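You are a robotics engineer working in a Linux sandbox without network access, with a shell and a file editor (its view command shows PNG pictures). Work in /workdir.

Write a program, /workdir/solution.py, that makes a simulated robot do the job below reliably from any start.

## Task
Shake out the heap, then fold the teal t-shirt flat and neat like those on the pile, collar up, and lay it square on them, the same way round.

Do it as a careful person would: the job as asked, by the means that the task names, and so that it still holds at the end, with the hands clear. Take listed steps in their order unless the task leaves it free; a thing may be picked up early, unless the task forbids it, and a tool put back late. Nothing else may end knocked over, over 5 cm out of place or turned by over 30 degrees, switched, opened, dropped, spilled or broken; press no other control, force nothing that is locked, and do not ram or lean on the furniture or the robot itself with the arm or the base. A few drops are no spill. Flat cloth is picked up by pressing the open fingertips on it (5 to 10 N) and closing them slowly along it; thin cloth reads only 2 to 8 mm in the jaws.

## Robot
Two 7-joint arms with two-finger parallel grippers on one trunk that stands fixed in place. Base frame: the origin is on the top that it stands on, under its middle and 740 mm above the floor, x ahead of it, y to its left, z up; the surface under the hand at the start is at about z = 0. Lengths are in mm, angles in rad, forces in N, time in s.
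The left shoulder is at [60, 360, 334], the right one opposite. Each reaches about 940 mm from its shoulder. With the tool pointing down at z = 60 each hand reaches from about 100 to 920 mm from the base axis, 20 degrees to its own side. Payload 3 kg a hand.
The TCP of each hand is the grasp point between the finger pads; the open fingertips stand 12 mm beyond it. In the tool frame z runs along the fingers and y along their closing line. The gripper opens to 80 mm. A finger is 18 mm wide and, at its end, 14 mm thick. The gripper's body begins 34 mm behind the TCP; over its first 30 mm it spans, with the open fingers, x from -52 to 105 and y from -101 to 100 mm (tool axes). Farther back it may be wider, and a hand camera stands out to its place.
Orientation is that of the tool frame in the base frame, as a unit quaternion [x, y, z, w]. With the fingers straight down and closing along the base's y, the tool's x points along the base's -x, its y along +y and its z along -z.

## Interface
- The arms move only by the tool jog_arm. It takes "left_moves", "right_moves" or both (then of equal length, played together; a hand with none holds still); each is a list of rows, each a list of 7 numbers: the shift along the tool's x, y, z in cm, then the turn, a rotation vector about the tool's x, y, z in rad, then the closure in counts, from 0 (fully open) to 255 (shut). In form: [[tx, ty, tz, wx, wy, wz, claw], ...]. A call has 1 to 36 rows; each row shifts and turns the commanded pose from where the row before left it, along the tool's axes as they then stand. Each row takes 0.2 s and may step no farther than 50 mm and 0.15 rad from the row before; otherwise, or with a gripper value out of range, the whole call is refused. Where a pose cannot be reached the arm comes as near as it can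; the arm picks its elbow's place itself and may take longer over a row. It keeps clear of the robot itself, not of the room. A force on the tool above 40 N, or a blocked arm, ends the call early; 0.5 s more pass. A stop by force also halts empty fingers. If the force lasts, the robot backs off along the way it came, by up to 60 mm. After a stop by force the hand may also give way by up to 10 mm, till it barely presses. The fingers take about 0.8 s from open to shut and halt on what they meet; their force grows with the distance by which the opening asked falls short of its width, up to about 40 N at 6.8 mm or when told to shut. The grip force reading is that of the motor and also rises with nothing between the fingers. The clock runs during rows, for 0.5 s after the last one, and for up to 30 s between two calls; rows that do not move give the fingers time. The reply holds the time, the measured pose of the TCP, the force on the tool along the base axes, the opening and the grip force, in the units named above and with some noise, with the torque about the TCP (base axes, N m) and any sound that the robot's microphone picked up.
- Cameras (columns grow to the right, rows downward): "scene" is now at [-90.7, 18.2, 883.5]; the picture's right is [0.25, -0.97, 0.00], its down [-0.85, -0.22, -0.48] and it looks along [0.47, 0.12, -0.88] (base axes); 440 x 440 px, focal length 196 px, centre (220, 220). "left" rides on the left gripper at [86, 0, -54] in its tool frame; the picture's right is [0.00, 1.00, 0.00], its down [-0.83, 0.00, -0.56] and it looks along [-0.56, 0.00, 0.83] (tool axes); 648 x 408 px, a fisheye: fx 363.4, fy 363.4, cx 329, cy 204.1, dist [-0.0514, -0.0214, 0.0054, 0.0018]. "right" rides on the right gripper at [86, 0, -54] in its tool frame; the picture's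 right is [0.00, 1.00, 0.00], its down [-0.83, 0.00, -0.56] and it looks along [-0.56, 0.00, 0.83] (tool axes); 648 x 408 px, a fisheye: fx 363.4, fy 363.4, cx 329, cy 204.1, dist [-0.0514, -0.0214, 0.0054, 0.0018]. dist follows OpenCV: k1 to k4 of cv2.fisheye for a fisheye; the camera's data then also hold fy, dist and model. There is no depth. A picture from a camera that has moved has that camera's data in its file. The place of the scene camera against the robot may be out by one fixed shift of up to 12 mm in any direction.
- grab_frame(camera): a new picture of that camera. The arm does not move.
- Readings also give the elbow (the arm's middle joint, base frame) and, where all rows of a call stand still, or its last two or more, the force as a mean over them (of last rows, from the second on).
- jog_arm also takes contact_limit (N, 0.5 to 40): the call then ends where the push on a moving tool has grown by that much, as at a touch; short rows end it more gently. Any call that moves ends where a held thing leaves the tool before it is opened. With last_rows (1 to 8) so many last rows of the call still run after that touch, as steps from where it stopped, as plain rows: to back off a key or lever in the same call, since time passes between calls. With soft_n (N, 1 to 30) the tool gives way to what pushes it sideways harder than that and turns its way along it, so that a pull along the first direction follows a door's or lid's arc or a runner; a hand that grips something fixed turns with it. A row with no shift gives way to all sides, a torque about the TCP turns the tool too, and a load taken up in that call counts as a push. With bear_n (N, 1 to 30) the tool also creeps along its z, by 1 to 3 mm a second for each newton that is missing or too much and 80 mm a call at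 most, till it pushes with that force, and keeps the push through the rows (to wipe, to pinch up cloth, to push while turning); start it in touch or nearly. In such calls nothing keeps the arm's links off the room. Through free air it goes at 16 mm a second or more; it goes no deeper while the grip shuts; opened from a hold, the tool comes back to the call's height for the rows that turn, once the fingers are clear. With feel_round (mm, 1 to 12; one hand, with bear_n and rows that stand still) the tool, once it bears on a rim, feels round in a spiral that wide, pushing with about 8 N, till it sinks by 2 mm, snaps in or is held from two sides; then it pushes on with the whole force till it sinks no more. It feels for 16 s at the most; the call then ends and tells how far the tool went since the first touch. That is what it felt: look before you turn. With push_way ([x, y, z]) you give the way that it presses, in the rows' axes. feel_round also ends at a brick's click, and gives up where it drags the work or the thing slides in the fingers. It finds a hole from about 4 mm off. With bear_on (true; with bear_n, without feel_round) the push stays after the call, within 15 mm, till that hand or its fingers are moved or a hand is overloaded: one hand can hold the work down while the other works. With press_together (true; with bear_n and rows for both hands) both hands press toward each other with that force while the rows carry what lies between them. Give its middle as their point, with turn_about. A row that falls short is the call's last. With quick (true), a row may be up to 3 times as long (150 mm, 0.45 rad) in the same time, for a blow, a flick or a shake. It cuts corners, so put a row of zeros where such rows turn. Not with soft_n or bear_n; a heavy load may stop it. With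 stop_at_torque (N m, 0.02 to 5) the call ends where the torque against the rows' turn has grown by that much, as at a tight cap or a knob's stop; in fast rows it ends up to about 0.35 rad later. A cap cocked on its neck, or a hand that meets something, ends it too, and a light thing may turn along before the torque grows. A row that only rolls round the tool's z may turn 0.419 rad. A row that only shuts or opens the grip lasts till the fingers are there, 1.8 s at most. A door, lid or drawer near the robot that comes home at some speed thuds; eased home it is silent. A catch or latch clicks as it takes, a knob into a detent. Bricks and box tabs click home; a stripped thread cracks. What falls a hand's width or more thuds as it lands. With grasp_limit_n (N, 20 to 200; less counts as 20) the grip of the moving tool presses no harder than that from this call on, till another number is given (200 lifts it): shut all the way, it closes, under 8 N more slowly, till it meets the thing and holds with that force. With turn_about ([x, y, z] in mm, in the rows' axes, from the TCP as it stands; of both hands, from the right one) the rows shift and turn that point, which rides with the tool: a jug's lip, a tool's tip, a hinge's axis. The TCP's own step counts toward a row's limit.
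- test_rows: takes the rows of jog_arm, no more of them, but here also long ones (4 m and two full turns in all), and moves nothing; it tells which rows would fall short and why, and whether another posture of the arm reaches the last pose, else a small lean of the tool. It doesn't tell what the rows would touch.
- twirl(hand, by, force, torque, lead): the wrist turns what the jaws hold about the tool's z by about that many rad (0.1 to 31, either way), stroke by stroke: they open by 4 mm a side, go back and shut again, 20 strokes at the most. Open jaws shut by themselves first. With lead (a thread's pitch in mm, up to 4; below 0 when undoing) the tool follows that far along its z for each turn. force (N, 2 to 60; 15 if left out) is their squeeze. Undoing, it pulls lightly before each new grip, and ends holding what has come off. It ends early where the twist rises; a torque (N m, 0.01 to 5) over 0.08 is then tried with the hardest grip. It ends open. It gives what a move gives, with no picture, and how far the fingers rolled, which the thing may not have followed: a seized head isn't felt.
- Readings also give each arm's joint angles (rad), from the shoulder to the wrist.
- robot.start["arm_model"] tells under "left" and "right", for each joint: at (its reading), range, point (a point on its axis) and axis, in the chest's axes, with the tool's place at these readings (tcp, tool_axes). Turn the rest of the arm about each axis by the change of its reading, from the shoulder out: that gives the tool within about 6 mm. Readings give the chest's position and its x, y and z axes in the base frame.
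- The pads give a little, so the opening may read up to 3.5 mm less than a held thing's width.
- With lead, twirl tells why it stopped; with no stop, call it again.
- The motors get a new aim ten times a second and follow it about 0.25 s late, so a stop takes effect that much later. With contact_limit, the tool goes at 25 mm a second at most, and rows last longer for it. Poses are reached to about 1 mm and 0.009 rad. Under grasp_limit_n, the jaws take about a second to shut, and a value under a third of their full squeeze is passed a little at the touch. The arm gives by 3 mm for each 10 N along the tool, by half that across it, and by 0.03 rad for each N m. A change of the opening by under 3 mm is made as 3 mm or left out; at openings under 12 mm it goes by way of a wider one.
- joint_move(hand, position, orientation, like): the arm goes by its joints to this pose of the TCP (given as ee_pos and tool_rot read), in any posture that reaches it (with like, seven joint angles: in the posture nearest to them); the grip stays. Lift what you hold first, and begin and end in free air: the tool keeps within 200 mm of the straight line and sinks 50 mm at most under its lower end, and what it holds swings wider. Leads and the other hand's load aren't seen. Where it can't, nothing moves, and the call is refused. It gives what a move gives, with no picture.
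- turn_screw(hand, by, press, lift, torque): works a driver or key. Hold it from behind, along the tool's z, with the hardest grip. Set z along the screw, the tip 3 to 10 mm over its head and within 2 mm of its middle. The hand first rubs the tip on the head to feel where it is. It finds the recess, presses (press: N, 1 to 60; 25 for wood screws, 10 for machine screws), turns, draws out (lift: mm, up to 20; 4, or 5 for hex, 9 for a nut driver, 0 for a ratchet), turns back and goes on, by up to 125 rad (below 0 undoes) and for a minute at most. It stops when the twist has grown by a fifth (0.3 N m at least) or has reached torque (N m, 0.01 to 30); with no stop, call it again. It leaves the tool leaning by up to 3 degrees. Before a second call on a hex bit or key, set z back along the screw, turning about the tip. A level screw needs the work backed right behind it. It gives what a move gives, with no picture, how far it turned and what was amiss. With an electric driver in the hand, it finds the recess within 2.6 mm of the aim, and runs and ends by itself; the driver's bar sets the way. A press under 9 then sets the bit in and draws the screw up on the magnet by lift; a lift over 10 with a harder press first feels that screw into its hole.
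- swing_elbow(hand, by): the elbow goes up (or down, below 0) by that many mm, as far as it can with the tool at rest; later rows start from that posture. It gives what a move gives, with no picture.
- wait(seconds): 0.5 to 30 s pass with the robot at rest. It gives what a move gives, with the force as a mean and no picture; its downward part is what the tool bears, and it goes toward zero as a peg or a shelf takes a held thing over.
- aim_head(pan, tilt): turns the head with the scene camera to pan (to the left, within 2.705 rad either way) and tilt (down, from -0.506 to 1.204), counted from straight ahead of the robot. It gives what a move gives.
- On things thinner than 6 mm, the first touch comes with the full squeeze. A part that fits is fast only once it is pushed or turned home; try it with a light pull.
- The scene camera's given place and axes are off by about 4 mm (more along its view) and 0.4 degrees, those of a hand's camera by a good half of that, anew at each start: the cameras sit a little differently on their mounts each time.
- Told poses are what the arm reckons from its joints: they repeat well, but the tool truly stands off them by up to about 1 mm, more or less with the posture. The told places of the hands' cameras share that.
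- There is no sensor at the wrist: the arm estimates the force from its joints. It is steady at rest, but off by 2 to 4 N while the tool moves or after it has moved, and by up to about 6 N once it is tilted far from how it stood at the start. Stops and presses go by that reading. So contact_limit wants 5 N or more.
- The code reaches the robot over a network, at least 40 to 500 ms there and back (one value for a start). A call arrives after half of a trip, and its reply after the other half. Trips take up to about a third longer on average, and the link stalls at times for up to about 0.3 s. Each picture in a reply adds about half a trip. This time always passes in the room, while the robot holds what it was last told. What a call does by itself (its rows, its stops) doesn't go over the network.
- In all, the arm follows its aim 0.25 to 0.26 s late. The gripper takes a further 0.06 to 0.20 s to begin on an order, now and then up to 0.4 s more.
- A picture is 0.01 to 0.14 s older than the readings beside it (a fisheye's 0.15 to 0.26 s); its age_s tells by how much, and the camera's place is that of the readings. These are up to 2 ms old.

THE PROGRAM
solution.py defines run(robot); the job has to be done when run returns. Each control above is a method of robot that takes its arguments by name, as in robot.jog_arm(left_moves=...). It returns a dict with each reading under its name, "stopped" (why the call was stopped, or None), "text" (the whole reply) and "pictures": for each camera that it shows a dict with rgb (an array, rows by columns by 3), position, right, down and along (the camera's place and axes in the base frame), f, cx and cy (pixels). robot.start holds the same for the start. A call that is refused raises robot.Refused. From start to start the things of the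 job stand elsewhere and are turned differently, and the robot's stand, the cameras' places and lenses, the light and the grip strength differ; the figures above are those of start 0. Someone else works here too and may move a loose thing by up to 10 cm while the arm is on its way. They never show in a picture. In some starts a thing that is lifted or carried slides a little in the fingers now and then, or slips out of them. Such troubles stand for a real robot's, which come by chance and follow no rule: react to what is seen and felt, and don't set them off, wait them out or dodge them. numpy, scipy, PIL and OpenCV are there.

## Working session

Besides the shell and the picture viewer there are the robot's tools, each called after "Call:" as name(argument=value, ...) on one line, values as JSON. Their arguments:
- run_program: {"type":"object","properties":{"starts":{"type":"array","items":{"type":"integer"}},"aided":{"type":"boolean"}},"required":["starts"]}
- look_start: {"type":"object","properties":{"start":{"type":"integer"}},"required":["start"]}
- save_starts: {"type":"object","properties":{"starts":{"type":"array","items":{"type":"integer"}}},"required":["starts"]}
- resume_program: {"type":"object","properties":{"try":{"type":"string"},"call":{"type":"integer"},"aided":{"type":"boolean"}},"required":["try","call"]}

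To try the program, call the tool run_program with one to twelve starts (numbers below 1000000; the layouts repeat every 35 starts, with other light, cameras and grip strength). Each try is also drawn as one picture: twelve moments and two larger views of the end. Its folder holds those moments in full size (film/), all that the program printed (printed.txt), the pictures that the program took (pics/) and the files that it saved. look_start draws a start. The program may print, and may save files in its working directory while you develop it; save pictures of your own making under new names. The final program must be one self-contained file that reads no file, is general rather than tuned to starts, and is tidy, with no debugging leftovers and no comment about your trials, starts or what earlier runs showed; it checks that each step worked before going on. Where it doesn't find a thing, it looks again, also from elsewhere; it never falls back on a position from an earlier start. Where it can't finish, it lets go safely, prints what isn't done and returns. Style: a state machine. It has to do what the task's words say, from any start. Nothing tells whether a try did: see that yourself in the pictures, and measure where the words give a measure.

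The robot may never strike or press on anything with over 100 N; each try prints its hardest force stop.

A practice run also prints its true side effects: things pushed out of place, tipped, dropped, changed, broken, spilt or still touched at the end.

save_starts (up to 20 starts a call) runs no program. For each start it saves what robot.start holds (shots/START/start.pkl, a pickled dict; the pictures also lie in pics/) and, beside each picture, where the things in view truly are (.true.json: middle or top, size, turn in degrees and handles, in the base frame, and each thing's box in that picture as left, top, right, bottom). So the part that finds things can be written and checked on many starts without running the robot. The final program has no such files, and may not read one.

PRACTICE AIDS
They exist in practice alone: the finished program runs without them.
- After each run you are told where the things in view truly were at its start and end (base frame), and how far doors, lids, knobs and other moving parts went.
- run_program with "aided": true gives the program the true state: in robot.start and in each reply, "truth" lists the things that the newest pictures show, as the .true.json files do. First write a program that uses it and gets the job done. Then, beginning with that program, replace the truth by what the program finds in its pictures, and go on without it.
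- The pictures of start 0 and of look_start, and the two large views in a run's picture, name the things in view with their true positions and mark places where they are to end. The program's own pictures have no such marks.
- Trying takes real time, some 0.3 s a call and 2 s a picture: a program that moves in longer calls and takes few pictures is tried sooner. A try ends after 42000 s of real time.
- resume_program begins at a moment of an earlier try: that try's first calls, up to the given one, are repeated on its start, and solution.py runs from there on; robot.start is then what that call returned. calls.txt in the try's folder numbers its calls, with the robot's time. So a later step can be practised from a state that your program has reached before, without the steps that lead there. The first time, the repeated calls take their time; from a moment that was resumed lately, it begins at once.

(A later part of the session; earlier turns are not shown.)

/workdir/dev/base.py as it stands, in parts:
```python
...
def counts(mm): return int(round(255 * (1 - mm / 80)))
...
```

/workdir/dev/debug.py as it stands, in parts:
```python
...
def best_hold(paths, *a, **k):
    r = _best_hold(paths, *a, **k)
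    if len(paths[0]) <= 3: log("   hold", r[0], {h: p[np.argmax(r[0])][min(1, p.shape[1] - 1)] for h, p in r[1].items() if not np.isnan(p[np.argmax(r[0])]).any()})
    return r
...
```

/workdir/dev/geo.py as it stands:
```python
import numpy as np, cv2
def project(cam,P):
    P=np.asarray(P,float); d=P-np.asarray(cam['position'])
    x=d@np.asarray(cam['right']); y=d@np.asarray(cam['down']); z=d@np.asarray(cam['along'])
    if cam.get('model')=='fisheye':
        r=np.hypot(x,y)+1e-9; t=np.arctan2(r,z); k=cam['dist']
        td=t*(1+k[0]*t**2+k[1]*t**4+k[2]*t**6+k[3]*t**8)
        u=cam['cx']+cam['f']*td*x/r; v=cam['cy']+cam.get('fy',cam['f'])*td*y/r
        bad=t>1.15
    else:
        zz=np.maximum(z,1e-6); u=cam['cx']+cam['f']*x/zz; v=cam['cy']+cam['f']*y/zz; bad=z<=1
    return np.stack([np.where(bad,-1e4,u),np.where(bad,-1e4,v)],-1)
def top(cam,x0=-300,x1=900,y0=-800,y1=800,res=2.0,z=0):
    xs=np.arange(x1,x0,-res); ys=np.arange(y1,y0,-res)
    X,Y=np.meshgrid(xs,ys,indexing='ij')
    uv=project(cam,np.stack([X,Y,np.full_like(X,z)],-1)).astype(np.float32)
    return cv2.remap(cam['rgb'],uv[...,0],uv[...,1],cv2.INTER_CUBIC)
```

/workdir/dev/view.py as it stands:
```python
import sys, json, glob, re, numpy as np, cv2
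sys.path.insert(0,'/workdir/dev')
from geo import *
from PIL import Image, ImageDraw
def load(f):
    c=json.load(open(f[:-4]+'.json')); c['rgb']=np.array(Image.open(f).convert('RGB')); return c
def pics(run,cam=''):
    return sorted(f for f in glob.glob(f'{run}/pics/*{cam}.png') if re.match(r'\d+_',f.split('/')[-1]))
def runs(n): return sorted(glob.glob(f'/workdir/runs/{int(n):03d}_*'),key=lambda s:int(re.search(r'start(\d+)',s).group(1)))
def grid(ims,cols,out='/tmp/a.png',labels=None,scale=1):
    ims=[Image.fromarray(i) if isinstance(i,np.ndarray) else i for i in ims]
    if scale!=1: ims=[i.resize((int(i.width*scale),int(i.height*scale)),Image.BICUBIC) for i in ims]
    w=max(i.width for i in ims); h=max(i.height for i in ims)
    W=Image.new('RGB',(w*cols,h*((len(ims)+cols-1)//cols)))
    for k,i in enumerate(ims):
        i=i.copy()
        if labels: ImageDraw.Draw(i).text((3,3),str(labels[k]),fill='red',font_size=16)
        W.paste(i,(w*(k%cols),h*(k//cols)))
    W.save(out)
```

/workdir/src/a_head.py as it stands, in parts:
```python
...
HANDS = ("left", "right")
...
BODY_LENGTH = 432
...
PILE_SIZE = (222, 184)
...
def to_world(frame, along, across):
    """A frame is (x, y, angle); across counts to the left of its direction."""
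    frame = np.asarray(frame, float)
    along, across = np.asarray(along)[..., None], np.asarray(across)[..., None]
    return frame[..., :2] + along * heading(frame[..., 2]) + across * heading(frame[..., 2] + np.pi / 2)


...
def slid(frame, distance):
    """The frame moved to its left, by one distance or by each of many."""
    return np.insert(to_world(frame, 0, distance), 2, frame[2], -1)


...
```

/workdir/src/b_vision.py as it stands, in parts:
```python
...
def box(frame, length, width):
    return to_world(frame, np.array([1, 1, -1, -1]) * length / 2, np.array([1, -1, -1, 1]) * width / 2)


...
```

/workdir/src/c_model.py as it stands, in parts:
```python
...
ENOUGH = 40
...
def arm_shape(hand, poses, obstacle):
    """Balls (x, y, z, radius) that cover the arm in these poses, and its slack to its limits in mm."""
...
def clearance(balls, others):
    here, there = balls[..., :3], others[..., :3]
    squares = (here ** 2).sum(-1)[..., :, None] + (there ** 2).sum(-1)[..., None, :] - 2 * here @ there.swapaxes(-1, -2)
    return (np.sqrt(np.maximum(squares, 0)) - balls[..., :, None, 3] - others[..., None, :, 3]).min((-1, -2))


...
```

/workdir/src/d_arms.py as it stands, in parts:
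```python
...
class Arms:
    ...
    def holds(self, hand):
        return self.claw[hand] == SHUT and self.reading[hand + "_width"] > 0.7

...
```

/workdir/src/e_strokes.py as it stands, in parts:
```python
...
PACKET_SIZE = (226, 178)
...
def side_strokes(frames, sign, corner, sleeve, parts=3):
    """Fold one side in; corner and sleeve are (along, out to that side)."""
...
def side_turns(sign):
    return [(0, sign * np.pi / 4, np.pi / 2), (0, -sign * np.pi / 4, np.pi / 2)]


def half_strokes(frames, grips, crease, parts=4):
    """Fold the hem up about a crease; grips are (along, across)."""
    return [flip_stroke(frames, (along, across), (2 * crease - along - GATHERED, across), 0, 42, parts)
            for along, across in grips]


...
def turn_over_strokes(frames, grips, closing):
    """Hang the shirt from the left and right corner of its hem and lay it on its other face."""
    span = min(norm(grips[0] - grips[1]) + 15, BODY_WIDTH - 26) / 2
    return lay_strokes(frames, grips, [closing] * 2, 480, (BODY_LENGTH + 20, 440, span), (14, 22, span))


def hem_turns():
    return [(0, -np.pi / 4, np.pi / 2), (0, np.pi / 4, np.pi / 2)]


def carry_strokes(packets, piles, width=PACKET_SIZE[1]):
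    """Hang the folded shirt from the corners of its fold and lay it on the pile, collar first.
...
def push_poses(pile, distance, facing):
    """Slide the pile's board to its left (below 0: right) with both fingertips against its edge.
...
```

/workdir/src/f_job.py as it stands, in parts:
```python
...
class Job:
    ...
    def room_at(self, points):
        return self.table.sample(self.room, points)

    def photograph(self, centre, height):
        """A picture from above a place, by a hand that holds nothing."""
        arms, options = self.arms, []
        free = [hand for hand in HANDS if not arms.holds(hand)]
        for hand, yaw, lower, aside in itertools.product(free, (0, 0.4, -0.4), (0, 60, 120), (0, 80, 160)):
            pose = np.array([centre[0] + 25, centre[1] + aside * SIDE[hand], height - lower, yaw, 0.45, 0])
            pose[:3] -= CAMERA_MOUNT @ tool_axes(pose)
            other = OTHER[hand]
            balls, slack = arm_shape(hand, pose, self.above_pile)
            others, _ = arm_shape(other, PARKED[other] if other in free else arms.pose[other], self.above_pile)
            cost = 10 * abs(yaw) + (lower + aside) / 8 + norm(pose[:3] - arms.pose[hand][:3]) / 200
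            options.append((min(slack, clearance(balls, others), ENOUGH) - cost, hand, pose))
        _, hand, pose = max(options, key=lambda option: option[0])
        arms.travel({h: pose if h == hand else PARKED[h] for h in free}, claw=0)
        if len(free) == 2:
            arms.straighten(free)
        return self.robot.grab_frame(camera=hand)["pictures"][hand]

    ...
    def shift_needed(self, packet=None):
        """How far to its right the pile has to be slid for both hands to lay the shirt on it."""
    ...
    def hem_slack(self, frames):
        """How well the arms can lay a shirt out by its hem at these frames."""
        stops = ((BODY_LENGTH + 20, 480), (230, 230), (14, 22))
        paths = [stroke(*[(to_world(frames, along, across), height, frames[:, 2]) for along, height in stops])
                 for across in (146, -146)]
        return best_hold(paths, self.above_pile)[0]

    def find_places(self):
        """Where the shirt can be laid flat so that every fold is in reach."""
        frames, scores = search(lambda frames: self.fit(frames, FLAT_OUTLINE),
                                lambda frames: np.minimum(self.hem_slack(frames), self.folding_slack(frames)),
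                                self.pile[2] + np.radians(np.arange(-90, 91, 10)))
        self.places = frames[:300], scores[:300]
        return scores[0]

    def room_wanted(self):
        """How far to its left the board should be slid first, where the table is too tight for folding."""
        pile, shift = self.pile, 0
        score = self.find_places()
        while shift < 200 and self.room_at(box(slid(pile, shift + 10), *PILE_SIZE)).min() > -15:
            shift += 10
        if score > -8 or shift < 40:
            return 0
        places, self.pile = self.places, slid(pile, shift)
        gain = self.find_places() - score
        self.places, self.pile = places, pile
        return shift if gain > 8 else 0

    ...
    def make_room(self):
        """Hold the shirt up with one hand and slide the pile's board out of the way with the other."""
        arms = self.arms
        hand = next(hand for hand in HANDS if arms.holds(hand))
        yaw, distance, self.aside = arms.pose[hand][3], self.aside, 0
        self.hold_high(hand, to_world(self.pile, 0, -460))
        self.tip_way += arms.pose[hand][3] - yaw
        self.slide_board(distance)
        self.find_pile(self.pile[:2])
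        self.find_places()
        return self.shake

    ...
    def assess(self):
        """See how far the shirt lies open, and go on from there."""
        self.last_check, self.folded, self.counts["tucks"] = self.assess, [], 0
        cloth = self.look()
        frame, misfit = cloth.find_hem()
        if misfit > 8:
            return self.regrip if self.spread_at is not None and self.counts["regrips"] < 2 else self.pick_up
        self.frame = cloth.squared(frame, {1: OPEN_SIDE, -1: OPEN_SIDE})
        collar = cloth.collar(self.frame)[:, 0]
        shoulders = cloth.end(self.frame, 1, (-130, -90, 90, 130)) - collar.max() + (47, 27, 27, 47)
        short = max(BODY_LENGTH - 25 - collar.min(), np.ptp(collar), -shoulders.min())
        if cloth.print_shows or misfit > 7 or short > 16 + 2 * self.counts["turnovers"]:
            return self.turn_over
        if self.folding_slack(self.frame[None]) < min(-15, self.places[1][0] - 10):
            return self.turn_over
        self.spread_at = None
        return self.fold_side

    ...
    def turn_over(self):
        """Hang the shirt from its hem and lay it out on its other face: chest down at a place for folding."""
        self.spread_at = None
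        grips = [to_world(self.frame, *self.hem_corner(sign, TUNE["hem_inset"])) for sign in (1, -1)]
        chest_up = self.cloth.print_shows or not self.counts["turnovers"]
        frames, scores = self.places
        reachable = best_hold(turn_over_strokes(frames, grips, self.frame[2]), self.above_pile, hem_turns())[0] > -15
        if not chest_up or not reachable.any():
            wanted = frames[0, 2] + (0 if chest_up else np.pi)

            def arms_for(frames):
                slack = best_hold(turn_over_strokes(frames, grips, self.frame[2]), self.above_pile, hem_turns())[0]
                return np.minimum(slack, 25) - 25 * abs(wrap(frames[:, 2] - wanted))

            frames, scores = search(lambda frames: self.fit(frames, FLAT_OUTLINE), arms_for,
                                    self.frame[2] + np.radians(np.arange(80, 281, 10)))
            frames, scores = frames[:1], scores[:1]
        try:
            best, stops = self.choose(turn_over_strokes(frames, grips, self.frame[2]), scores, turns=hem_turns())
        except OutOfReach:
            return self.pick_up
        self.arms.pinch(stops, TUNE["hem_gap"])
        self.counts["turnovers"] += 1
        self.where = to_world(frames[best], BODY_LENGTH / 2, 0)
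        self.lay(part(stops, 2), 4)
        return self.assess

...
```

```bash
cd /workdir; cat dev/build.sh dev/debug.py dev/exp.py dev/mock.py dev/seq.py dev/layview.py
```

```text
#!/bin/bash
# build.sh [final]
cd /workdir
cat src/a_head.py src/b_vision.py src/c_model.py src/d_arms.py src/e_strokes.py src/f_job.py > solution.py
if [ "$1" != final ]; then python3 - <<'PY'
d=open('/workdir/dev/debug.py').read().replace('exec(open("/workdir/dev/exp.py").read())',open('/workdir/dev/exp.py').read())
open('/workdir/solution.py','a').write(d)
PY
fi
python3 -m py_compile solution.py && rm -rf __pycache__


# ================= development only
import os, time, traceback, json, pickle
LOG = open("log.txt", "w", buffering=1)
np.set_printoptions(precision=2, suppress=True, linewidth=200)
def log(*a): print(*a, file=LOG)
START = int(os.environ.get("START") or os.getcwd().split("start")[-1].split("_")[0])
class Spy:
    def __init__(s, r): s.r = r; s.start = r.start; s.Refused = r.Refused; s.n = 0
    def __getattr__(s, name):
        f = getattr(s.r, name)
        def g(**kw):
            t = time.time(); r = f(**kw); s.n += 1
            if name == "jog_arm":
                hs = [h for h in HANDS if h + "_moves" in kw]
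                extra = {k: r[k] for k in r if k not in s.start and "joints allow" not in k and k != "truth" and "mean force" not in k}
                log("   %d jog" % s.n, len(kw[hs[0] + "_moves"]), "real %.0f" % (time.time() - t), "t", r["time"], r["stopped"] or "",
                    *[(h[0], np.round(r[h + "_ee_pos"]).astype(int).tolist(), r[h + "_width"], np.round(r[h + "_force"]).astype(int).tolist(), "q", np.round(r[h + "_joint angles"], 1).tolist()) for h in hs], {k: v for k, v in extra.items() if "stop" not in k} or "")
            else:
                log("   %d" % s.n, name, kw if name != "test_rows" else r["text"][:600], *[{k: v for k, v in t.items() if k in ("own_corners", "top_z", "corners") or "top" in k} for t in r.get("truth", []) if t["name"] == "teal t-shirt" and name == "grab_frame" and kw["camera"] != "scene"])
            return r
        return g
_best_hold = best_hold
def best_hold(paths, *a, **k):
    r = _best_hold(paths, *a, **k)
    if len(paths[0]) <= 3: log("   hold", r[0], {h: p[np.argmax(r[0])][min(1, p.shape[1] - 1)] for h, p in r[1].items() if not np.isnan(p[np.argmax(r[0])]).any()})
    return r
_search = search
def search(*a):
    t = time.process_time(); r = _search(*a); log("   search", r[0][0], r[1][0].round(1), "cpu %.1f" % (time.process_time() - t)); return r
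_choose = Job.choose
def choose(s, paths, *a, **k):
    r = _choose(s, paths, *a, **k)
    if len(paths[0]) > 3: log("   chose", s.places[0][r[0]], s.places[1][r[0]].round(1), {h: p[1] for h, p in r[1].items()})
    return r
Job.choose = choose
def setup(job): return job.survey
def stop(job, state, history): return False
exec(open("/workdir/dev/exp.py").read())
def run(robot):
    job = Job(Spy(robot)); history = []
    state = setup(job); t0 = time.time()
    for _ in range(MOST_STEPS):
        log("STATE", state.__name__, "call", job.robot.n, "t", job.arms.reading["time"], "real %.0f" % (time.time() - t0)); history.append(state.__name__)
        try:
            pickle.dump({k: v for k, v in job.__dict__.items() if k not in ("robot", "arms", "cloth", "last_check", "table", "room")}, open("job_%03d.pkl" % job.robot.n, "wb"))
            state = state()
        except (Trouble, robot.Refused) as trouble:
            log("TROUBLE", trouble); state = job.recover; history.append("!" + str(trouble)[:40])
        except Exception:
            log(traceback.format_exc()); history.append("CRASH"); break
        log("   pile", job.pile, "frame", job.frame, job.packet and np.round(job.packet[1:]))
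        if state is None or stop(job, state, history): break
    print(" ".join(h for h in history if h not in ("assess", "check_sides", "check_packet", "take_far_tip", "shake", "survey", "check_pile", "recover")))
ORDER = [0, 3, 4, 5, 7, 9, 10, 12, 14, 15, 16, 17]
K = ORDER.index(START % 35) if START % 35 in ORDER else 1
TUNE.update(one_hand=K % 2 == 1, sleeve_inset=(10, 2)[K // 2 % 2])
log(TUNE)
_look = Job.look
def look(s, *a, **k):
    c = _look(s, *a, **k)
    if s.folded and s.frame is not None:
        f = c.squared(s.frame, {g: OPEN_SIDE for g in (1, -1) if g not in s.folded} or {1: FOLDED_SIDE, -1: FOLDED_SIDE}) if s.last_check == s.check_sides else s.frame
        log("   sides", s.folded, [c.side(f, g, (30, 120, 210, 300, 380)).round().astype(int).tolist() for g in (1, -1)], "collar", c.collar(f).round().astype(int).tolist())
    return c
Job.look = look
_lap = Job.look_at_pile
def look_at_pile(s, near, top):
    r = _lap(s, near, top)
    if r and top > PILE_TOP:
        o, g = (to_frame(s.pile, p) for p in r); log("   onpile", o.min(0).round(), o.max(0).round(), "print", (g - s.pile_print).round())
    return r
Job.look_at_pile = look_at_pile
def take_off(s):
    log("   would take off:", s.missing); print("FAULT", s.missing); return s.return_pile
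Job.take_off = take_off
def stop(job, state, history): return job.arms.reading["time"] > 400 and state.__name__ in ("pick_up", "turn_over", "regrip", "assess") or job.counts["troubles"] > 2
"""Kinematic stand-in with synthetic pictures, to catch program errors before a real try."""
import sys, os, pickle, json, runpy, inspect, numpy as np, cv2
sys.path.insert(0,'/workdir/dev')
from kin import *
import geo
SG={'left':1,'right':1}
class Refused(Exception): pass
def W(F,pts):
    pts=np.array(pts,float); c,s=np.cos(F[2]),np.sin(F[2]); return F[:2]+pts@np.array([[c,s],[-s,c]])
def sym(h): return list(h)+[(a,-b) for a,b in h[::-1]]
HALF=[(0,160),(250,160),(250,195),(325,225),(385,150),(412,70),(432,50),(418,0)]
FOLDED=[(0,80),(405,94),(412,70),(432,50),(418,0)]
class Mock:
    Refused=Refused
    def __init__(s,i):
        s.start=pickle.load(open(f'/workdir/shots/{i}/start.pkl','rb'))
        T=json.load(open(f'/workdir/shots/{i}/pics/000_scene.true.json'))['things']
        P=[t for t in T if t['name'].startswith('folded')]
        s.pile=np.array([*P[0]['centre'][:2],np.radians(P[0]['yaw']-90)]) if P else np.array([312,175,0.0])
        import glob,view
        ov=[f for r in sorted(glob.glob(f'/workdir/runs/*_start{i}'))[::-1] for f in view.pics(r,'scene')[1:2] if abs(view.load(f)['right'][0])<0.02]
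        if ov: s.start['pictures']['scene']=view.load(ov[0])
        s.bg=geo.top(s.start['pictures']['scene'],-300,1100,-900,900,res=2)
        f=s.bg.astype(float); m=cv2.dilate(((f[...,1]-f[...,0])>0.12*(f[...,1]+f[...,0])).astype(np.uint8),np.ones((15,15),np.uint8))
        c=T[0]['centre']; q=s.px(np.array(c[:2])); wood=np.median(s.bg[q[1]+70:q[1]+90,q[0]-20:q[0]+20].reshape(-1,3),0)
        k=np.zeros_like(m); cv2.circle(k,tuple(map(int,q)),95,1,-1); s.bg[(m>0)&(k>0)]=wood
        cv2.fillPoly(s.bg,[s.px(W(s.pile,sym([(-160,150),(165,150)])))],tuple(map(int,wood)))
        tip=np.array(T[0]['own_corners'][2][:2]); F=np.r_[c[:2],np.arctan2(*(tip-c[:2])[::-1])]
        s.shirt=W(F,[(130,0),(70,70),(0,85),(-100,40),(-90,-50),(0,-85),(70,-60)])
        s.p={h:np.array(s.start[h+'_ee_pos']) for h in ('left','right')}
        s.r={h:Rot.from_quat(s.start[h+'_tool_rot']) for h in s.p}
        s.q={h:np.array(s.start[h+'_joint angles']) for h in s.p}
        s.w={h:80. for h in s.p}; s.t=0; s.sides=[]; s.onpile=False
    def px(s,p): return np.stack([(900-p[...,1])/2,(1100-p[...,0])/2],-1).round().astype(np.int32)
    def reply(s):
        d=dict(s.start); d['time']=round(s.t,1); d['pictures']={}
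        for h in s.p:
            d[h+'_ee_pos']=s.p[h].round(1).tolist(); d[h+'_tool_rot']=s.r[h].as_quat().tolist(); d[h+'_width']=round(s.w[h]); d[h+'_joint angles']=s.q[h].tolist(); d[h+'_force']=[0,0,7]
        return d
    def jog_arm(s,left_moves=None,right_moves=None,quick=False,**kw):
        if left_moves and right_moves: assert len(left_moves)==len(right_moves)
        for h,m in (('left',left_moves),('right',right_moves)):
            if not m: continue
            assert 1<=len(m)<=36; n=len(m); json.dumps(m); bad=0
            for row in m:
                k=3 if quick else 1
                assert np.linalg.norm(row[:3])<=5*k+1e-6 and np.linalg.norm(row[3:6])<=0.15*k+1e-6 and 0<=row[6]<=255,row
                s.p[h]=s.p[h]+s.r[h].apply(np.array(row[:3])*10); s.r[h]=s.r[h]*Rot.from_rotvec(row[3:6]); s.w[h]=max(3.,80*(1-row[6]/255))
                s.q[h],e,a=ik(h,s.p[h],s.r[h],s.q[h],it=12)
                if e>8 or a>0.05: bad=(s.p[h].round(),round(e),round(a,2),s.q[h].round(2))
            if bad: print('!!! SHORT',h,bad)
        for fr in inspect.stack():
            L=fr.frame.f_locals; fn=fr.function
            if fn=='shake' and 'frames' in L: s.shirt=W(L['frames'][0],[(55,0),(110,60),(300,70),(400,10),(300,-60),(110,-70)])
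            if fn=='spread' and 'frames' in L: s.shirt=W(L['frames'][0],sym([(0,160),(250,160),(260,215),(330,230),(345,50)]))
            if fn=='turn_over' and 'best' in L: s.F=L['frames'][L['best']]; s.shirt=W(s.F,sym(HALF)); s.sides=[]
            if fn=='fold_side' and 'sign' in L and kw.get('bear_n') and L['sign'] not in s.sides:
                s.sides.append(L['sign']); a,b=(FOLDED if k in s.sides else HALF for k in (1,-1)); s.shirt=W(s.F,list(a)+[(x,-y) for x,y in b[::-1]])
            if fn=='fold_half' and kw.get('bear_n'): s.shirt=W(s.F,sym([(206,88)]+FOLDED[1:]))
            if fn=='slide_board' and 'poses' in L and np.linalg.norm(s.p[L['hand']]-L['poses'][3][:3])<3: s.pile[:2]=W(s.pile,[(0,L['distance'])])[0]
            if fn=='carry' and kw.get('bear_n'): s.shirt=None
        s.t+=0.2*n+0.8
        return s.reply()
    def grab_frame(s,camera):
        s.t+=0.3
        c=dict(s.start['pictures'][camera])
        if camera!='scene':
            R=s.r[camera]; c.update(position=s.p[camera]+R.apply([86,0,-54]),right=R.apply([0,1,0]),down=R.apply([-.83,0,-.558]),along=R.apply([-.558,0,.83]))
        im=s.bg.copy(); eye=np.array(c['position']); up=lambda p,z: eye[:2]+(p-eye[:2])*eye[2]/(eye[2]-z)
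        if s.shirt is not None: cv2.fillPoly(im,[s.px(up(s.shirt,5))],(45,115,120))
        z=40 if s.shirt is not None else 62
        cv2.fillPoly(im,[s.px(up(W(s.pile,sym([(-111,45),(-92,91),(108,91)])),z))],(45,115,120))
        cv2.circle(im,tuple(map(int,s.px(up(W(s.pile,[(50,-12)])[0],z+11)))),20,(220,160,50),-1)
        H,Wd=c['rgb'].shape[:2]; u,v=np.meshgrid((np.arange(Wd)-c['cx'])/c['f'],(np.arange(H)-c['cy'])/c.get('fy',c['f']))
        if camera!='scene':
            td=np.hypot(u,v)+1e-9; t=td.copy(); k=c['dist']
            for _ in range(8): t=td/(1+k[0]*t**2+k[1]*t**4+k[2]*t**6+k[3]*t**8)
            u,v=u/td*np.tan(t),v/td*np.tan(t)
        d=u[...,None]*np.array(c['right'])+v[...,None]*np.array(c['down'])+np.array(c['along'])
        P=eye+d*(eye[2]/np.maximum(-d[...,2:],1e-3))
        c['rgb']=cv2.remap(im,((900-P[...,1])/2).astype(np.float32),((1100-P[...,0])/2).astype(np.float32),cv2.INTER_LINEAR)
        return dict(stopped=None,pictures={camera:c})
    def aim_head(s,pan,tilt): s.t+=1; return s.reply()
    def joint_move(s,hand,position,orientation,like):
        s.p[hand]=np.array(position); s.r[hand]=Rot.from_quat(orientation); s.q[hand]=ik(hand,s.p[hand],s.r[hand],np.array(like)*SG[hand])[0]; s.t+=3; return s.reply()
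    def wait(s,seconds): s.t+=seconds; return s.reply()
if __name__=='__main__':
    for i in sys.argv[1:]:
        os.makedirs(f'/tmp/mock{i}',exist_ok=True); os.chdir(f'/tmp/mock{i}'); os.environ['START']=i; print(i,end=': ')
        runpy.run_path('/workdir/solution.py')['run'](Mock(int(i)%35))
"""seq.py RUN START... : top views of each hand picture of a try, with the state it was taken in"""
import sys; sys.path.insert(0,'/workdir/dev')
from view import *
def states(run):
    out={}; st=''
    for l in open(run+'/log.txt'):
        if l.startswith('STATE'): st=l.split()[1]
        m=re.match(r"\s+(\d+) grab_frame \{'camera': '(\w+)'",l)
        if m: out[int(m.group(1))]=(st,m.group(2))
    return out
def hand_pics(run):
    st=[(k,v) for k,v in sorted(states(run).items()) if v[1]!='scene']
    fs=[f for f in pics(run) if 'scene' not in f and not f.split('/')[-1].startswith('000')]
    return [(k,v[0],f) for (k,v),f in zip(st,fs)]
if __name__=='__main__':
    ims=[];lab=[]
    for s in sys.argv[2:]:
        run=f'/workdir/runs/{int(sys.argv[1]):03d}_start{s}'
        hp=hand_pics(run)
        for i,(k,st,f) in enumerate(hp):
            if st=='survey' or (i+1<len(hp) and hp[i+1][0]==k+2 and hp[i+1][1]==st and st!='check') or k<9: continue
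            c=load(f); p=c['position']; ims.append(top(c,p[0]-300,p[0]+300,p[1]-300,p[1]+300,res=2.4)); lab.append(f'{s} {k} {st}')
    grid(ims,6,labels=lab)
"""layview.py RUN START...: assess pictures after a spread, with the released grips and true corners"""
import sys; sys.path.insert(0,'/workdir/dev')
from seq import *
import ast
ims=[];lab=[]
for s in sys.argv[2:]:
    run=f'/workdir/runs/{int(sys.argv[1]):03d}_start{s}'; L=open(run+'/log.txt').read().split('\n'); hp=hand_pics(run)
    for n,(k,st,f) in enumerate(hp):
        if st!='assess' or (n+1<len(hp) and hp[n+1][1]=='assess' and hp[n+1][0]<=k+3): continue
        i=next(i for i,l in enumerate(L) if l.startswith(f'   {k} grab'))
        S=[j for j in range(i) if L[j].startswith('STATE')]
        prev=L[S[-2]].split()[1]
        if prev not in ('spread','regrip','recover'): continue
        m=re.search(r"'own_corners': (\[\[.*?\]\])",L[i]); own=np.array(ast.literal_eval(m.group(1))) if m else []
        g=[np.array(ast.literal_eval(x),float) for x in re.findall(r"\('.', (\[.*?\]),",L[S[-1]-3])]
        c=load(f); p=own.mean(0) if len(own) else c['position']; R=340;res=2.3; im=top(c,p[0]-R,p[0]+R,p[1]-R,p[1]+R,res=res,z=5).copy()
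        px=lambda q:(int((p[1]+R-q[1])/res),int((p[0]+R-q[0])/res))
        for q in g: cv2.circle(im,px(q),5,(255,0,0),1)
        for n,q in enumerate(own): cv2.circle(im,px(q),3,(255,255,0) if n<2 else (255,255,255),-1)
        nxt=next((l.split()[1] for l in L[i:] if l.startswith('STATE')),'')
        ims.append(im); lab.append(f'{s} {k} {prev} -> {nxt}')
grid(ims,5,labels=lab)
```

```bash
cd /workdir; grep -v " jog " /tmp/mock0/log.txt | cut -c1-220 | head -70; ls /tmp/mock0
```

```text
{'hem_inset': 4, 'hem_gap': 30, 'sleeve_inset': 10, 'one_hand': False, 'carry_drag': 30}
STATE survey call 0 t 0.0 real 0
   2 aim_head {'pan': 0.0, 'tilt': 0.95}
   3 grab_frame {'camera': 'scene'}
   5 grab_frame {'camera': 'left'}
   search [194.29  33.92  -0.43] 1.7 cpu 13.3
   pile [518.83 488.5    0.18] frame None None
STATE pick_up call 5 t 6.7 real 14
   7 grab_frame {'camera': 'left'}
   hold [39.11] {'right': array([339.97, 187.83,  16.  ,   0.71,   0.  ,   0.  ])}
   pile [518.83 488.5    0.18] frame None None
STATE shake call 11 t 20.3 real 15
   search [400.   120.    -1.57] 37.3 cpu 0.8
   hold [38.16] {'right': array([400., 120., 610.,   0.,   0.,   0.])}
   pile [518.83 488.5    0.18] frame None None
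STATE take_far_tip call 15 t 30.3 real 16
   17 grab_frame {'camera': 'left'}
   hold [38.04] {'left': array([412.  ,  43.99,  18.  ,  -0.  ,   0.  ,   0.  ]), 'right': array([ 400., -280.,  130.,    0.,    0.,    0.])}
   pile [518.83 488.5    0.18] frame None None
STATE spread call 21 t 41.2 real 16
   search [608.77 -41.26   2.71] 36.8 cpu 0.8
   hold [38.12] {'left': array([546.76,  88.69, 323.  ,  -0.18,   0.  ,   0.  ]), 'right': array([ 469.81, -265.74,  323.  ,   -0.18,    0.  ,    0.  ])}
   pile [518.83 488.5    0.18] frame None None
STATE assess call 25 t 50.4 real 17
   27 grab_frame {'camera': 'left'}
   pile [518.83 488.5    0.18] frame [608.46 -41.15  -3.57] None
STATE turn_over call 27 t 53.8 real 17
   chose [399.51 228.14  -1.55] -15.9 {'left': array([664.76,  90.53,  16.  ,  -0.43,  -0.35,   0.  ]), 'right': array([ 542.43, -170.02,   16.  ,    1.14,    0.  ,    0.  ])}
   pile [518.83 488.5    0.18] frame [608.46 -41.15  -3.57] None
STATE assess call 35 t 72.9 real 20
   38 grab_frame {'camera': 'left'}
   hold [20.99] {'left': array([474.66, -36.22, 150.  ,  -3.12,  -0.35,   0.  ]), 'right': array([336.7 , -39.57, 150.  ,   0.02,  -0.35,   0.  ])}
   hold [-0.96] {'left': array([461.45, 219.53,  16.  ,  -3.12,  -0.35,   0.  ]), 'right': array([337.49, 216.53,  16.  ,   0.02,  -0.17,   0.  ])}
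   hold [38.75] {'left': array([545.52, 217.57,  16.  ,  -1.55,   0.  ,   0.  ]), 'right': array([612.17, -96.9 ,  16.  ,   1.6 ,   0.  ,   0.  ])}
   hold [-8.59] {'left': array([253.61, 210.49,  16.  ,  -1.55,   0.2 ,   0.  ]), 'right': array([ 202.29, -106.85,   16.  ,    1.6 ,    0.  ,    0.  ])}
   pile [518.83 488.5    0.18] frame [399.23 228.03  -1.55] None
STATE turn_over call 38 t 82.1 real 20
   search [637.24 -97.61   2.72] 24.8 cpu 7.0
   hold [34.22] {'left': array([542.48, 227.86,  16.  ,  -3.12,  -0.17,   0.  ]), 'right': array([254.47, 218.54,  16.  ,   0.02,   0.  ,   0.  ])}
   pile [518.83 488.5    0.18] frame [399.23 228.03  -1.55] None
STATE assess call 46 t 104.2 real 29
   48 grab_frame {'camera': 'right'}
   hold [-56.19] {'left': array([366.68, -51.29, 150.  ,   1.15,   0.  ,   0.  ]), 'right': array([423.64,  74.41, 150.  ,   4.29,  -0.35,   0.  ])}
   hold [24.96] {'left': array([653.93, -37.64,  16.  ,  -2.  ,  -0.35,   0.  ]), 'right': array([ 602.74, -150.58,   16.  ,    1.15,   -0.17,    0.  ])}
   hold [37.65] {'left': array([ 252.25, -148.74,   16.  ,   -0.43,    0.  ,    0.  ]), 'right': array([ 564.42, -225.44,   16.  ,   -0.43,    0.  ,    0.  ])}
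   hold [37.83] {'left': array([421.49, 224.7 ,  16.  ,  -0.43,   0.  ,   0.  ]), 'right': array([684.96,  40.52,  16.  ,  -0.43,   0.  ,   0.  ])}
   pile [518.83 488.5    0.18] frame [637.44 -98.24  -3.57] None
STATE turn_over call 48 t 108.6 real 30
   search [ 381.54 -255.98    1.52] -10.5 cpu 9.1
   hold [20.31] {'left': array([693.01,  34.31,  16.  ,  -2.  ,   0.  ,   0.  ]), 'right': array([ 570.57, -228.19,   16.  ,   -0.43,   -0.35,    0.  ])}
   pile [518.83 488.5    0.18] frame [637.44 -98.24  -3.57] None
STATE assess call 56 t 129.5 real 41
   59 grab_frame {'camera': 'right'}
   hold [23.39] {'left': array([326.3 ,  12.96, 150.  ,  -0.05,  -0.35,   0.  ]), 'right': array([464.11,   5.71, 150.  ,   3.09,  -0.35,   0.  ])}
   hold [-1.44] {'left': array([ 319.85, -243.05,   16.  ,   -0.05,   -0.17,    0.  ]), 'right': array([ 443.68, -249.57,   16.  ,    3.09,   -0.35,    0.  ])}
   hold [-36.97] {'left': array([193.85,  84.02,  16.  ,  -1.62,   0.  ,   0.  ]), 'right': array([ 236.17, -234.65,   16.  ,    1.52,    0.2 ,    0.  ])}
   hold [38.76] {'left': array([603.29,  62.48,  16.  ,  -1.62,   0.  ,   0.  ]), 'right': array([ 527.77, -249.98,   16.  ,    1.52,    0.  ,    0.  ])}
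   pile [518.83 488.5    0.18] frame [ 381.24 -256.3     1.52] None
STATE turn_over call 59 t 138.9 real 41
   search [655.43 -99.61   2.72] 24.3 cpu 6.8
   hold [32.92] {'left': array([ 235.49, -241.04,   16.  ,   -0.05,    0.  ,    0.  ]), 'right': array([ 523.53, -257.57,   16.  ,    3.09,    0.  ,    0.  ])}
   pile [518.83 488.5    0.18] frame [ 381.24 -256.3     1.52] None
STATE assess call 68 t 166.4 real 53
   70 grab_frame {'camera': 'left'}
   hold [-60.59] {'left': array([384.46, -53.22, 150.  ,   1.15,   0.  ,   0.  ]), 'right': array([441.41,  72.48, 150.  ,   4.29,  -0.35,   0.  ])}
   hold [27.08] {'left': array([671.71, -39.54,  16.  ,  -2.  ,  -0.35,   0.  ]), 'right': array([ 620.53, -152.49,   16.  ,    1.15,   -0.17,    0.  ])}
   hold [37.69] {'left': array([ 270.04, -150.69,   16.  ,   -0.43,    0.  ,    0.  ]), 'right': array([ 582.23, -227.35,   16.  ,   -0.43,    0.  ,    0.  ])}
   hold [37.87] {'left': array([439.24, 222.77,  16.  ,  -0.43,   0.  ,   0.  ]), 'right': array([702.73,  38.63,  16.  ,  -0.43,   0.  ,   0.  ])}
   pile [518.83 488.5    0.18] frame [ 655.23 -100.14   -3.57] None
STATE turn_over call 70 t 171.4 real 53
job_000.pkl
job_005.pkl
job_007.pkl
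job_010.pkl
job_011.pkl
job_014.pkl
job_015.pkl
job_021.pkl
job_023.pkl
job_025.pkl
job_027.pkl
job_034.pkl
job_035.pkl
job_036.pkl
job_038.pkl
job_042.pkl
job_044.pkl
job_046.pkl
job_048.pkl
job_050.pkl
job_052.pkl
job_054.pkl
job_056.pkl
job_058.pkl
job_059.pkl
job_062.pkl
job_066.pkl
job_067.pkl
job_068.pkl
job_070.pkl
job_071.pkl
job_075.pkl
job_078.pkl
job_079.pkl
job_080.pkl
job_081.pkl
job_083.pkl
job_087.pkl
job_088.pkl
job_090.pkl
job_092.pkl
job_100.pkl
job_103.pkl
job_112.pkl
job_114.pkl
job_122.pkl
job_125.pkl
job_134.pkl
job_136.pkl
job_144.pkl
job_147.pkl
log.txt
```

```bash
cd /workdir; cat dev/armdata.py | head -12; cat > /tmp/t1.py <<'E'
import pickle,numpy as np
np.set_printoptions(precision=2,suppress=True,linewidth=200)
src=''.join(open(f'/workdir/src/{n}.py').read() for n in 'a_head b_vision c_model d_arms e_strokes f_job'.split())
exec(src)
J=pickle.load(open('/tmp/mock0/job_027.pkl','rb'))
job=Job.__new__(Job); job.__dict__.update(J)
fr,sc=job.places
grips=[to_world(job.frame,4,146*s) for s in (1,-1)]
st=turn_over_strokes(fr,grips,job.frame[2])
s,p=best_hold(st,job.above_pile,hem_turns())
for i in list(range(12))+[40,80,120,200]: print(fr[i],sc[i].round(1),s[i].round(1))
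i=0
for h in HANDS:
    print(p[h][i]); b,sl=arm_shape(h,p[h][i],job.above_pile); print(sl)
print(clearance(arm_shape('left',p['left'][i],job.above_pile)[0],arm_shape('right',p['right'][i],job.above_pile)[0]))
print(job.hem_slack(fr[:3]))
E
python3 /tmp/t1.py
```

```text
import sys,re,ast,glob,runpy; sys.path.insert(0,'/workdir/dev')
from kin import *
src=''.join(open(f'/workdir/src/{n}.py').read() for n in ('a_head','b_vision','c_model','d_arms','e_strokes','f_job'))
exec(src)
def data():
    D=[]
    for f in glob.glob('/workdir/runs/01[1-9]_*/log.txt'):
        st=''
        for l in open(f):
            if l.startswith('STATE'): st=l.split()[1]
            for m in re.finditer(r"\('(.)', (\[[^]]*\]), [\d.]+, \[[^]]*\], 'q', (\[[^]]*\])\)",l):
                h='left' if m.group(1)=='l' else 'right'; p=np.array(ast.literal_eval(m.group(2)),float); q=np.array(ast.literal_eval(m.group(3)))
[194.29  33.92  -0.43] 1.7 -10.9
[195.41  30.15  -0.41] 1.3 -11.1
[204.42  24.24  -0.37] 0.7 -15.3
[202.91  24.01  -0.37] 0.2 -13.6
[205.05  19.76  -0.33] -0.6 -7.5
[202.23  48.37  -0.43] -1.0 -14.1
[205.51  22.47  -0.32] -1.2 -10.7
[200.    20.    -0.35] -1.3 -9.0
[200.98  29.77  -0.36] -1.3 -11.9
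[189.67  20.81  -0.38] -1.4 -12.8
[203.42  27.42  -0.35] -1.4 -12.1
[186.62  25.58  -0.4 ] -1.5 -12.6
[187.66  19.76  -0.36] -3.0 -7.9
[166.2   27.56  -0.35] -4.9 -14.6
[188.28  11.29  -0.37] -7.0 -8.2
[190.32   6.14  -0.39] -13.7 -14.5
[[665.7   93.22 110.    -2.     0.     0.  ]
 [665.7   93.22  16.    -2.     0.     0.  ]
 [665.84  76.38 192.    -2.     0.     0.  ]
 [666.12  42.71 408.    -2.     0.     0.  ]
 [666.4    9.03 480.    -2.     0.     0.  ]
 [666.63 -19.03 480.    -2.     0.     0.  ]
 [666.63 -19.03 440.    -2.     0.     0.  ]
 [535.01  40.71 302.06  -2.     0.     0.  ]
 [399.41 102.26 159.94  -2.     0.     0.  ]
 [267.79 161.99  22.    -2.     0.     0.  ]
 [249.58 170.26  50.    -2.     0.     0.  ]
 [249.58 170.26 110.    -2.     0.     0.  ]]
[66.12 65.7  66.44 66.76 15.87 -9.62 27.88 66.59 65.45 35.02  5.98 -8.98]
[[ 543.95 -172.19  110.      1.14    0.      0.  ]
 [ 543.95 -172.19   16.      1.14    0.      0.  ]
 [ 544.12 -189.37  192.      1.14    0.      0.  ]
 [ 544.48 -223.74  408.      1.14    0.      0.  ]
 [ 544.83 -258.11  480.      1.14    0.      0.  ]
 [ 545.12 -286.75  480.      1.14    0.      0.  ]
 [ 545.12 -286.75  440.      1.14    0.      0.  ]
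 [ 413.5  -227.01  302.06    1.14    0.      0.  ]
 [ 277.9  -165.46  159.94    1.14    0.      0.  ]
 [ 146.28 -105.72   22.      1.14    0.      0.  ]
 [ 128.07  -97.46   50.      1.14    0.      0.  ]
 [ 128.07  -97.46  110.      1.14    0.      0.  ]]
[65.3  64.05 65.99 66.75 66.76 66.76 66.77 66.55 16.75 18.52  8.75 -5.99]
[121.13 121.13 119.74 116.71 113.36 110.39 110.39 137.29 151.71 155.38 164.57 167.2 ]
[12.02 10.91  9.17]
```

```bash
cd /workdir; cat dev/places.py; for i in 3 4 12; do grep -m1 "search" /tmp/mock$i/log.txt; done; grep -h "chose" runs/012_*/log.txt | cut -c1-60; cat >> /tmp/t1.py <<'E'
f=np.array([fr[0],fr[4],[240,10,-0.35],[280,0,-0.35],[400,228,-1.55]])
length,width=PACKET_SIZE; fold=BODY_LENGTH-length
pile=slid(job.pile,-job.shift_needed()); print(job.pile,pile)
carry=carry_strokes(np.c_[to_world(f,fold,0),f[:,2]],pile)
print('carry',best_hold([p[:,1:8] for p in carry],job.above_pile,hands=HANDS)[0])
print('half',best_hold(half_strokes(f,[(10,62),(10,-62)],fold),job.above_pile)[0],best_hold(half_strokes(f,[(10,0)],fold),job.above_pile)[0])
for sign in (1,-1): print('side',best_hold(side_strokes(f,sign,(14,146),(330,205)),job.above_pile,side_turns(sign))[0])
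print('hem',job.hem_slack(f))
E
python3 /tmp/t1.py | tail -6
```

```text
import sys,os; sys.path.insert(0,'/workdir/dev')
from mock import Mock,W,sym,HALF
from view import grid,cv2
from armdata import *
import geo
out=sys.argv[1]; ims=[];lab=[]
for i in map(int,sys.argv[2:]):
    m=Mock(i); job=Job(m)
    try: job.survey()
    except Exception as e: print(i,repr(e)); continue
    F,S=job.places; f=F[:1]
    print(i,'pile',job.pile.round(2),'shift',job.shift_needed(),'place',f[0].round(2),'score %.0f fit %.0f hem %.0f fold %.0f'%(S[0],job.fit(f,FLAT_OUTLINE)[0],job.hem_slack(f)[0],job.folding_slack(f)[0]),flush=True)
    im=geo.top(m.start['pictures']['scene'],-200,900,-700,800,res=5).copy()
    px=lambda p:np.stack([(800-p[...,1])/5,(900-p[...,0])/5],-1).round().astype(np.int32)
    cv2.polylines(im,[px(W(f[0],sym(HALF)))],True,(255,0,0),1)
    cv2.polylines(im,[px(job.table.outline(job.room>0))],True,(0,0,255),1)
    ims.append(im); lab.append(f'{i} {S[0]:.0f}')
grid(ims,5,out=out,labels=lab)
   search [225.25  12.68  -0.1 ] 25.8 cpu 10.4
   search [ 302.76 -272.77    0.32] 1.0 cpu 9.7
   search [157.45  20.11  -0.39] -7.9 cpu 14.5
   chose [206.42 -37.16  -0.12] 15.6 {'left': array([594.34,
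   chose [197.77   0.32  -0.31] 26.1 {'left': array([539.03,
   chose [ 298.07 -287.72    0.56] 17.2 {'left': array([626.
   chose [188.28  -8.71  -0.32] 26.5 {'left': array([639.67,
   chose [188.28  -8.71  -0.32] 26.5 {'left': array([622.94,
   chose [197.77   0.32  -0.31] 26.1 {'left': array([653.69,
   chose [188.28  -8.71  -0.32] 26.5 {'left': array([661.88,
   chose [186.59  -4.22  -0.33] 25.2 {'left': array([518.68,
   chose [187.88 -13.1   -0.3 ] 23.9 {'left': array([644.83,
   chose [186.59  -4.22  -0.33] 25.2 {'left': array([593.22,
   chose [186.59  -4.22  -0.33] 25.2 {'left': array([597.88,
   chose [186.59  -4.22  -0.33] 25.2 {'left': array([627.88,
   chose [257.61  -1.46   0.01] 29.6 {'left': array([613.18,
   chose [241.11  72.67  -0.19] 22.9 {'left': array([535.1 ,
   chose [240.    20.    -0.06] 29.7 {'left': array([583.89,
   chose [241.     7.64  -0.15] 30.0 {'left': array([640.76,
   chose [255.38 -18.66   0.  ] 29.0 {'left': array([611.75,
   chose [ 300.71 -292.07    0.48] 12.4 {'left': array([603.
   chose [ 420.   -320.      1.41] 21.1 {'left': array([588.
[518.83 488.5    0.18] [571.34 193.13   0.18]
carry [34.88 34.98 34.94 34.41 21.1 ]
half [ 7.19  5.42 10.56 16.58 -1.  ] [35.84 36.77 39.72 39.73 38.76]
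side [32.4  35.02 37.54 37.65 38.75]
side [22.98 30.45 35.05 37.56 -8.31]
hem [  12.02    8.55  -44.75 -118.15   -6.89]
```

```bash
cd /workdir; python3 - <<'E'
p='src/f_job.py'; s=open(p).read()
def rep(a,b):
    global s
    assert s.count(a)==1,a
    s=s.replace(a,b)
rep('''        self.places = frames[:300], scores[:300]
''','''        good = scores > scores[0] - 12
        self.places = frames[good], scores[good]
''')
rep('''        while shift < 200 and self.room_at(box(slid(pile, shift + 10), *PILE_SIZE)).min() > -15:
            shift += 10
''','''        for farther in range(10, 210, 10):
            aside = slid(pile, farther)
            if self.room_at(box(aside, *PILE_SIZE)).min() < -15 or best_push(aside, -farther, HANDS)[0] < -15:
                break
            shift = farther
''')
rep('''        arms, options = self.arms, []
        free = [hand for hand in HANDS if not arms.holds(hand)]
        for hand, facing, turns in itertools.product(free, (1, -1), (-1, 0, 1)):
            poses = push_poses(self.pile, distance, facing) + (0, 0, 0, 2 * np.pi * turns, 0, 0)
            slack = arm_shape(hand, poses, lambda points: ENOUGH + points[..., 2])[1].min()
            options.append((min(slack, 15) + 2 * facing, hand, poses))
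        score, hand, poses = max(options, key=lambda option: option[0])
''','''        arms = self.arms
        free = [hand for hand in HANDS if not arms.holds(hand)]
        score, hand, poses = best_push(self.pile, distance, free)
''')
rep('''min(-15, self.places[1][0] - 10):''','''min(-15, self.places[1][0] - 20) - 4 * self.counts["turnovers"]:''')
rep('''        if not chest_up or not reachable.any():
            wanted''','''        if chest_up and reachable.any():
            frames, scores = frames[reachable], scores[reachable]
        else:
            wanted''')
rep('''grips, self.frame[2]), scores, turns=hem_turns())''','''grips, self.frame[2]), 2 * scores, turns=hem_turns())''')
rep('''        if misfit > 8:
            return self.regrip''','''        if misfit > 8 or self.counts["turnovers"] > 6:
            return self.regrip''')
open(p,'w').write(s)
p='src/e_strokes.py'; s=open(p).read()
s+='''

def best_push(pile, distance, hands):
    """The score, the hand and the poses of the best way to slide the board."""
    options = []
    for hand, facing, turns in itertools.product(hands, (1, -1), (-1, 0, 1)):
        poses = push_poses(pile, distance, facing) + (0, 0, 0, 2 * np.pi * turns, 0, 0)
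        slack = arm_shape(hand, poses, lambda points: ENOUGH + points[..., 2])[1].min()
        options.append((min(slack, 15) + 2 * facing, hand, poses))
    return max(options, key=lambda option: option[0])
'''
open(p,'w').write(s)
E
dev/build.sh; (python3 dev/mock.py 0 1 2 26 5 7 > /tmp/m1.txt 2>&1 &  python3 dev/mock.py 9 10 14 15 16 17 21 > /tmp/m2.txt 2>&1; wait); cat /tmp/m1.txt /tmp/m2.txt | cut -c1-250
```

```text
0: !!! SHORT left (array([232., 164.,  78.]), 16, 0.01, array([ 1.24, -0.04, -0.42,  2.99, -0.59,  0.36, -0.49]))
pick_up spread turn_over fold_side fold_side fold_half bring_pile carry return_pile
1: !!! SHORT left (array([238., 171.,  79.]), 21, 0.01, array([ 0.51, -0.  ,  0.26,  2.99, -0.69,  0.3 , -0.53]))
pick_up make_room spread turn_over fold_side fold_side fold_half bring_pile carry return_pile
2: pick_up make_room spread turn_over fold_side fold_side fold_half bring_pile carry return_pile
26: !!! SHORT left (array([340., 540., 380.]), 314, 0.24, array([-0.4 ,  0.86, -1.81,  0.21,  1.58,  2.55, -0.41]))
!!! SHORT left (array([729., 270.,  16.]), 54, 0.05, array([ 0.05,  1.6 , -0.04,  0.21,  0.34,  1.65, -2.33]))
!!! SHORT left (array([757., 299., 170.]), 36, 0.03, array([ 0.11,  1.46, -1.31,  0.21,  1.57,  1.95, -2.37]))
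!!! SHORT left (array([711., 205., 304.]), 21, 0.02, array([ 0.27,  1.28, -1.44,  0.21,  1.62,  2.24,  0.57]))
pick_up make_room spread turn_over fold_side fold_side fold_half bring_pile carry return_pile
5: pick_up spread turn_over fold_side fold_side fold_half bring_pile carry return_pile
7: pick_up spread turn_over fold_side fold_side fold_half bring_pile carry return_pile
9: pick_up spread turn_over fold_side fold_side fold_half carry return_pile
10: pick_up spread turn_over fold_side fold_side fold_half carry return_pile
14: pick_up spread turn_over fold_side fold_side fold_half bring_pile carry return_pile
15: pick_up spread turn_over fold_side fold_side fold_half bring_pile carry return_pile
16: pick_up spread turn_over fold_side fold_side fold_half bring_pile carry return_pile
17: !!! SHORT left (array([248., 138.,  79.]), 9, 0.01, array([ 0.79, -0.02,  0.08,  3.02,  0.01,  0.15, -0.79]))
pick_up spread turn_over fold_side fold_side fold_half bring_pile carry return_pile
21: pick_up make_room spread turn_over fold_side fold_side fold_half bring_pile carry return_pile
```

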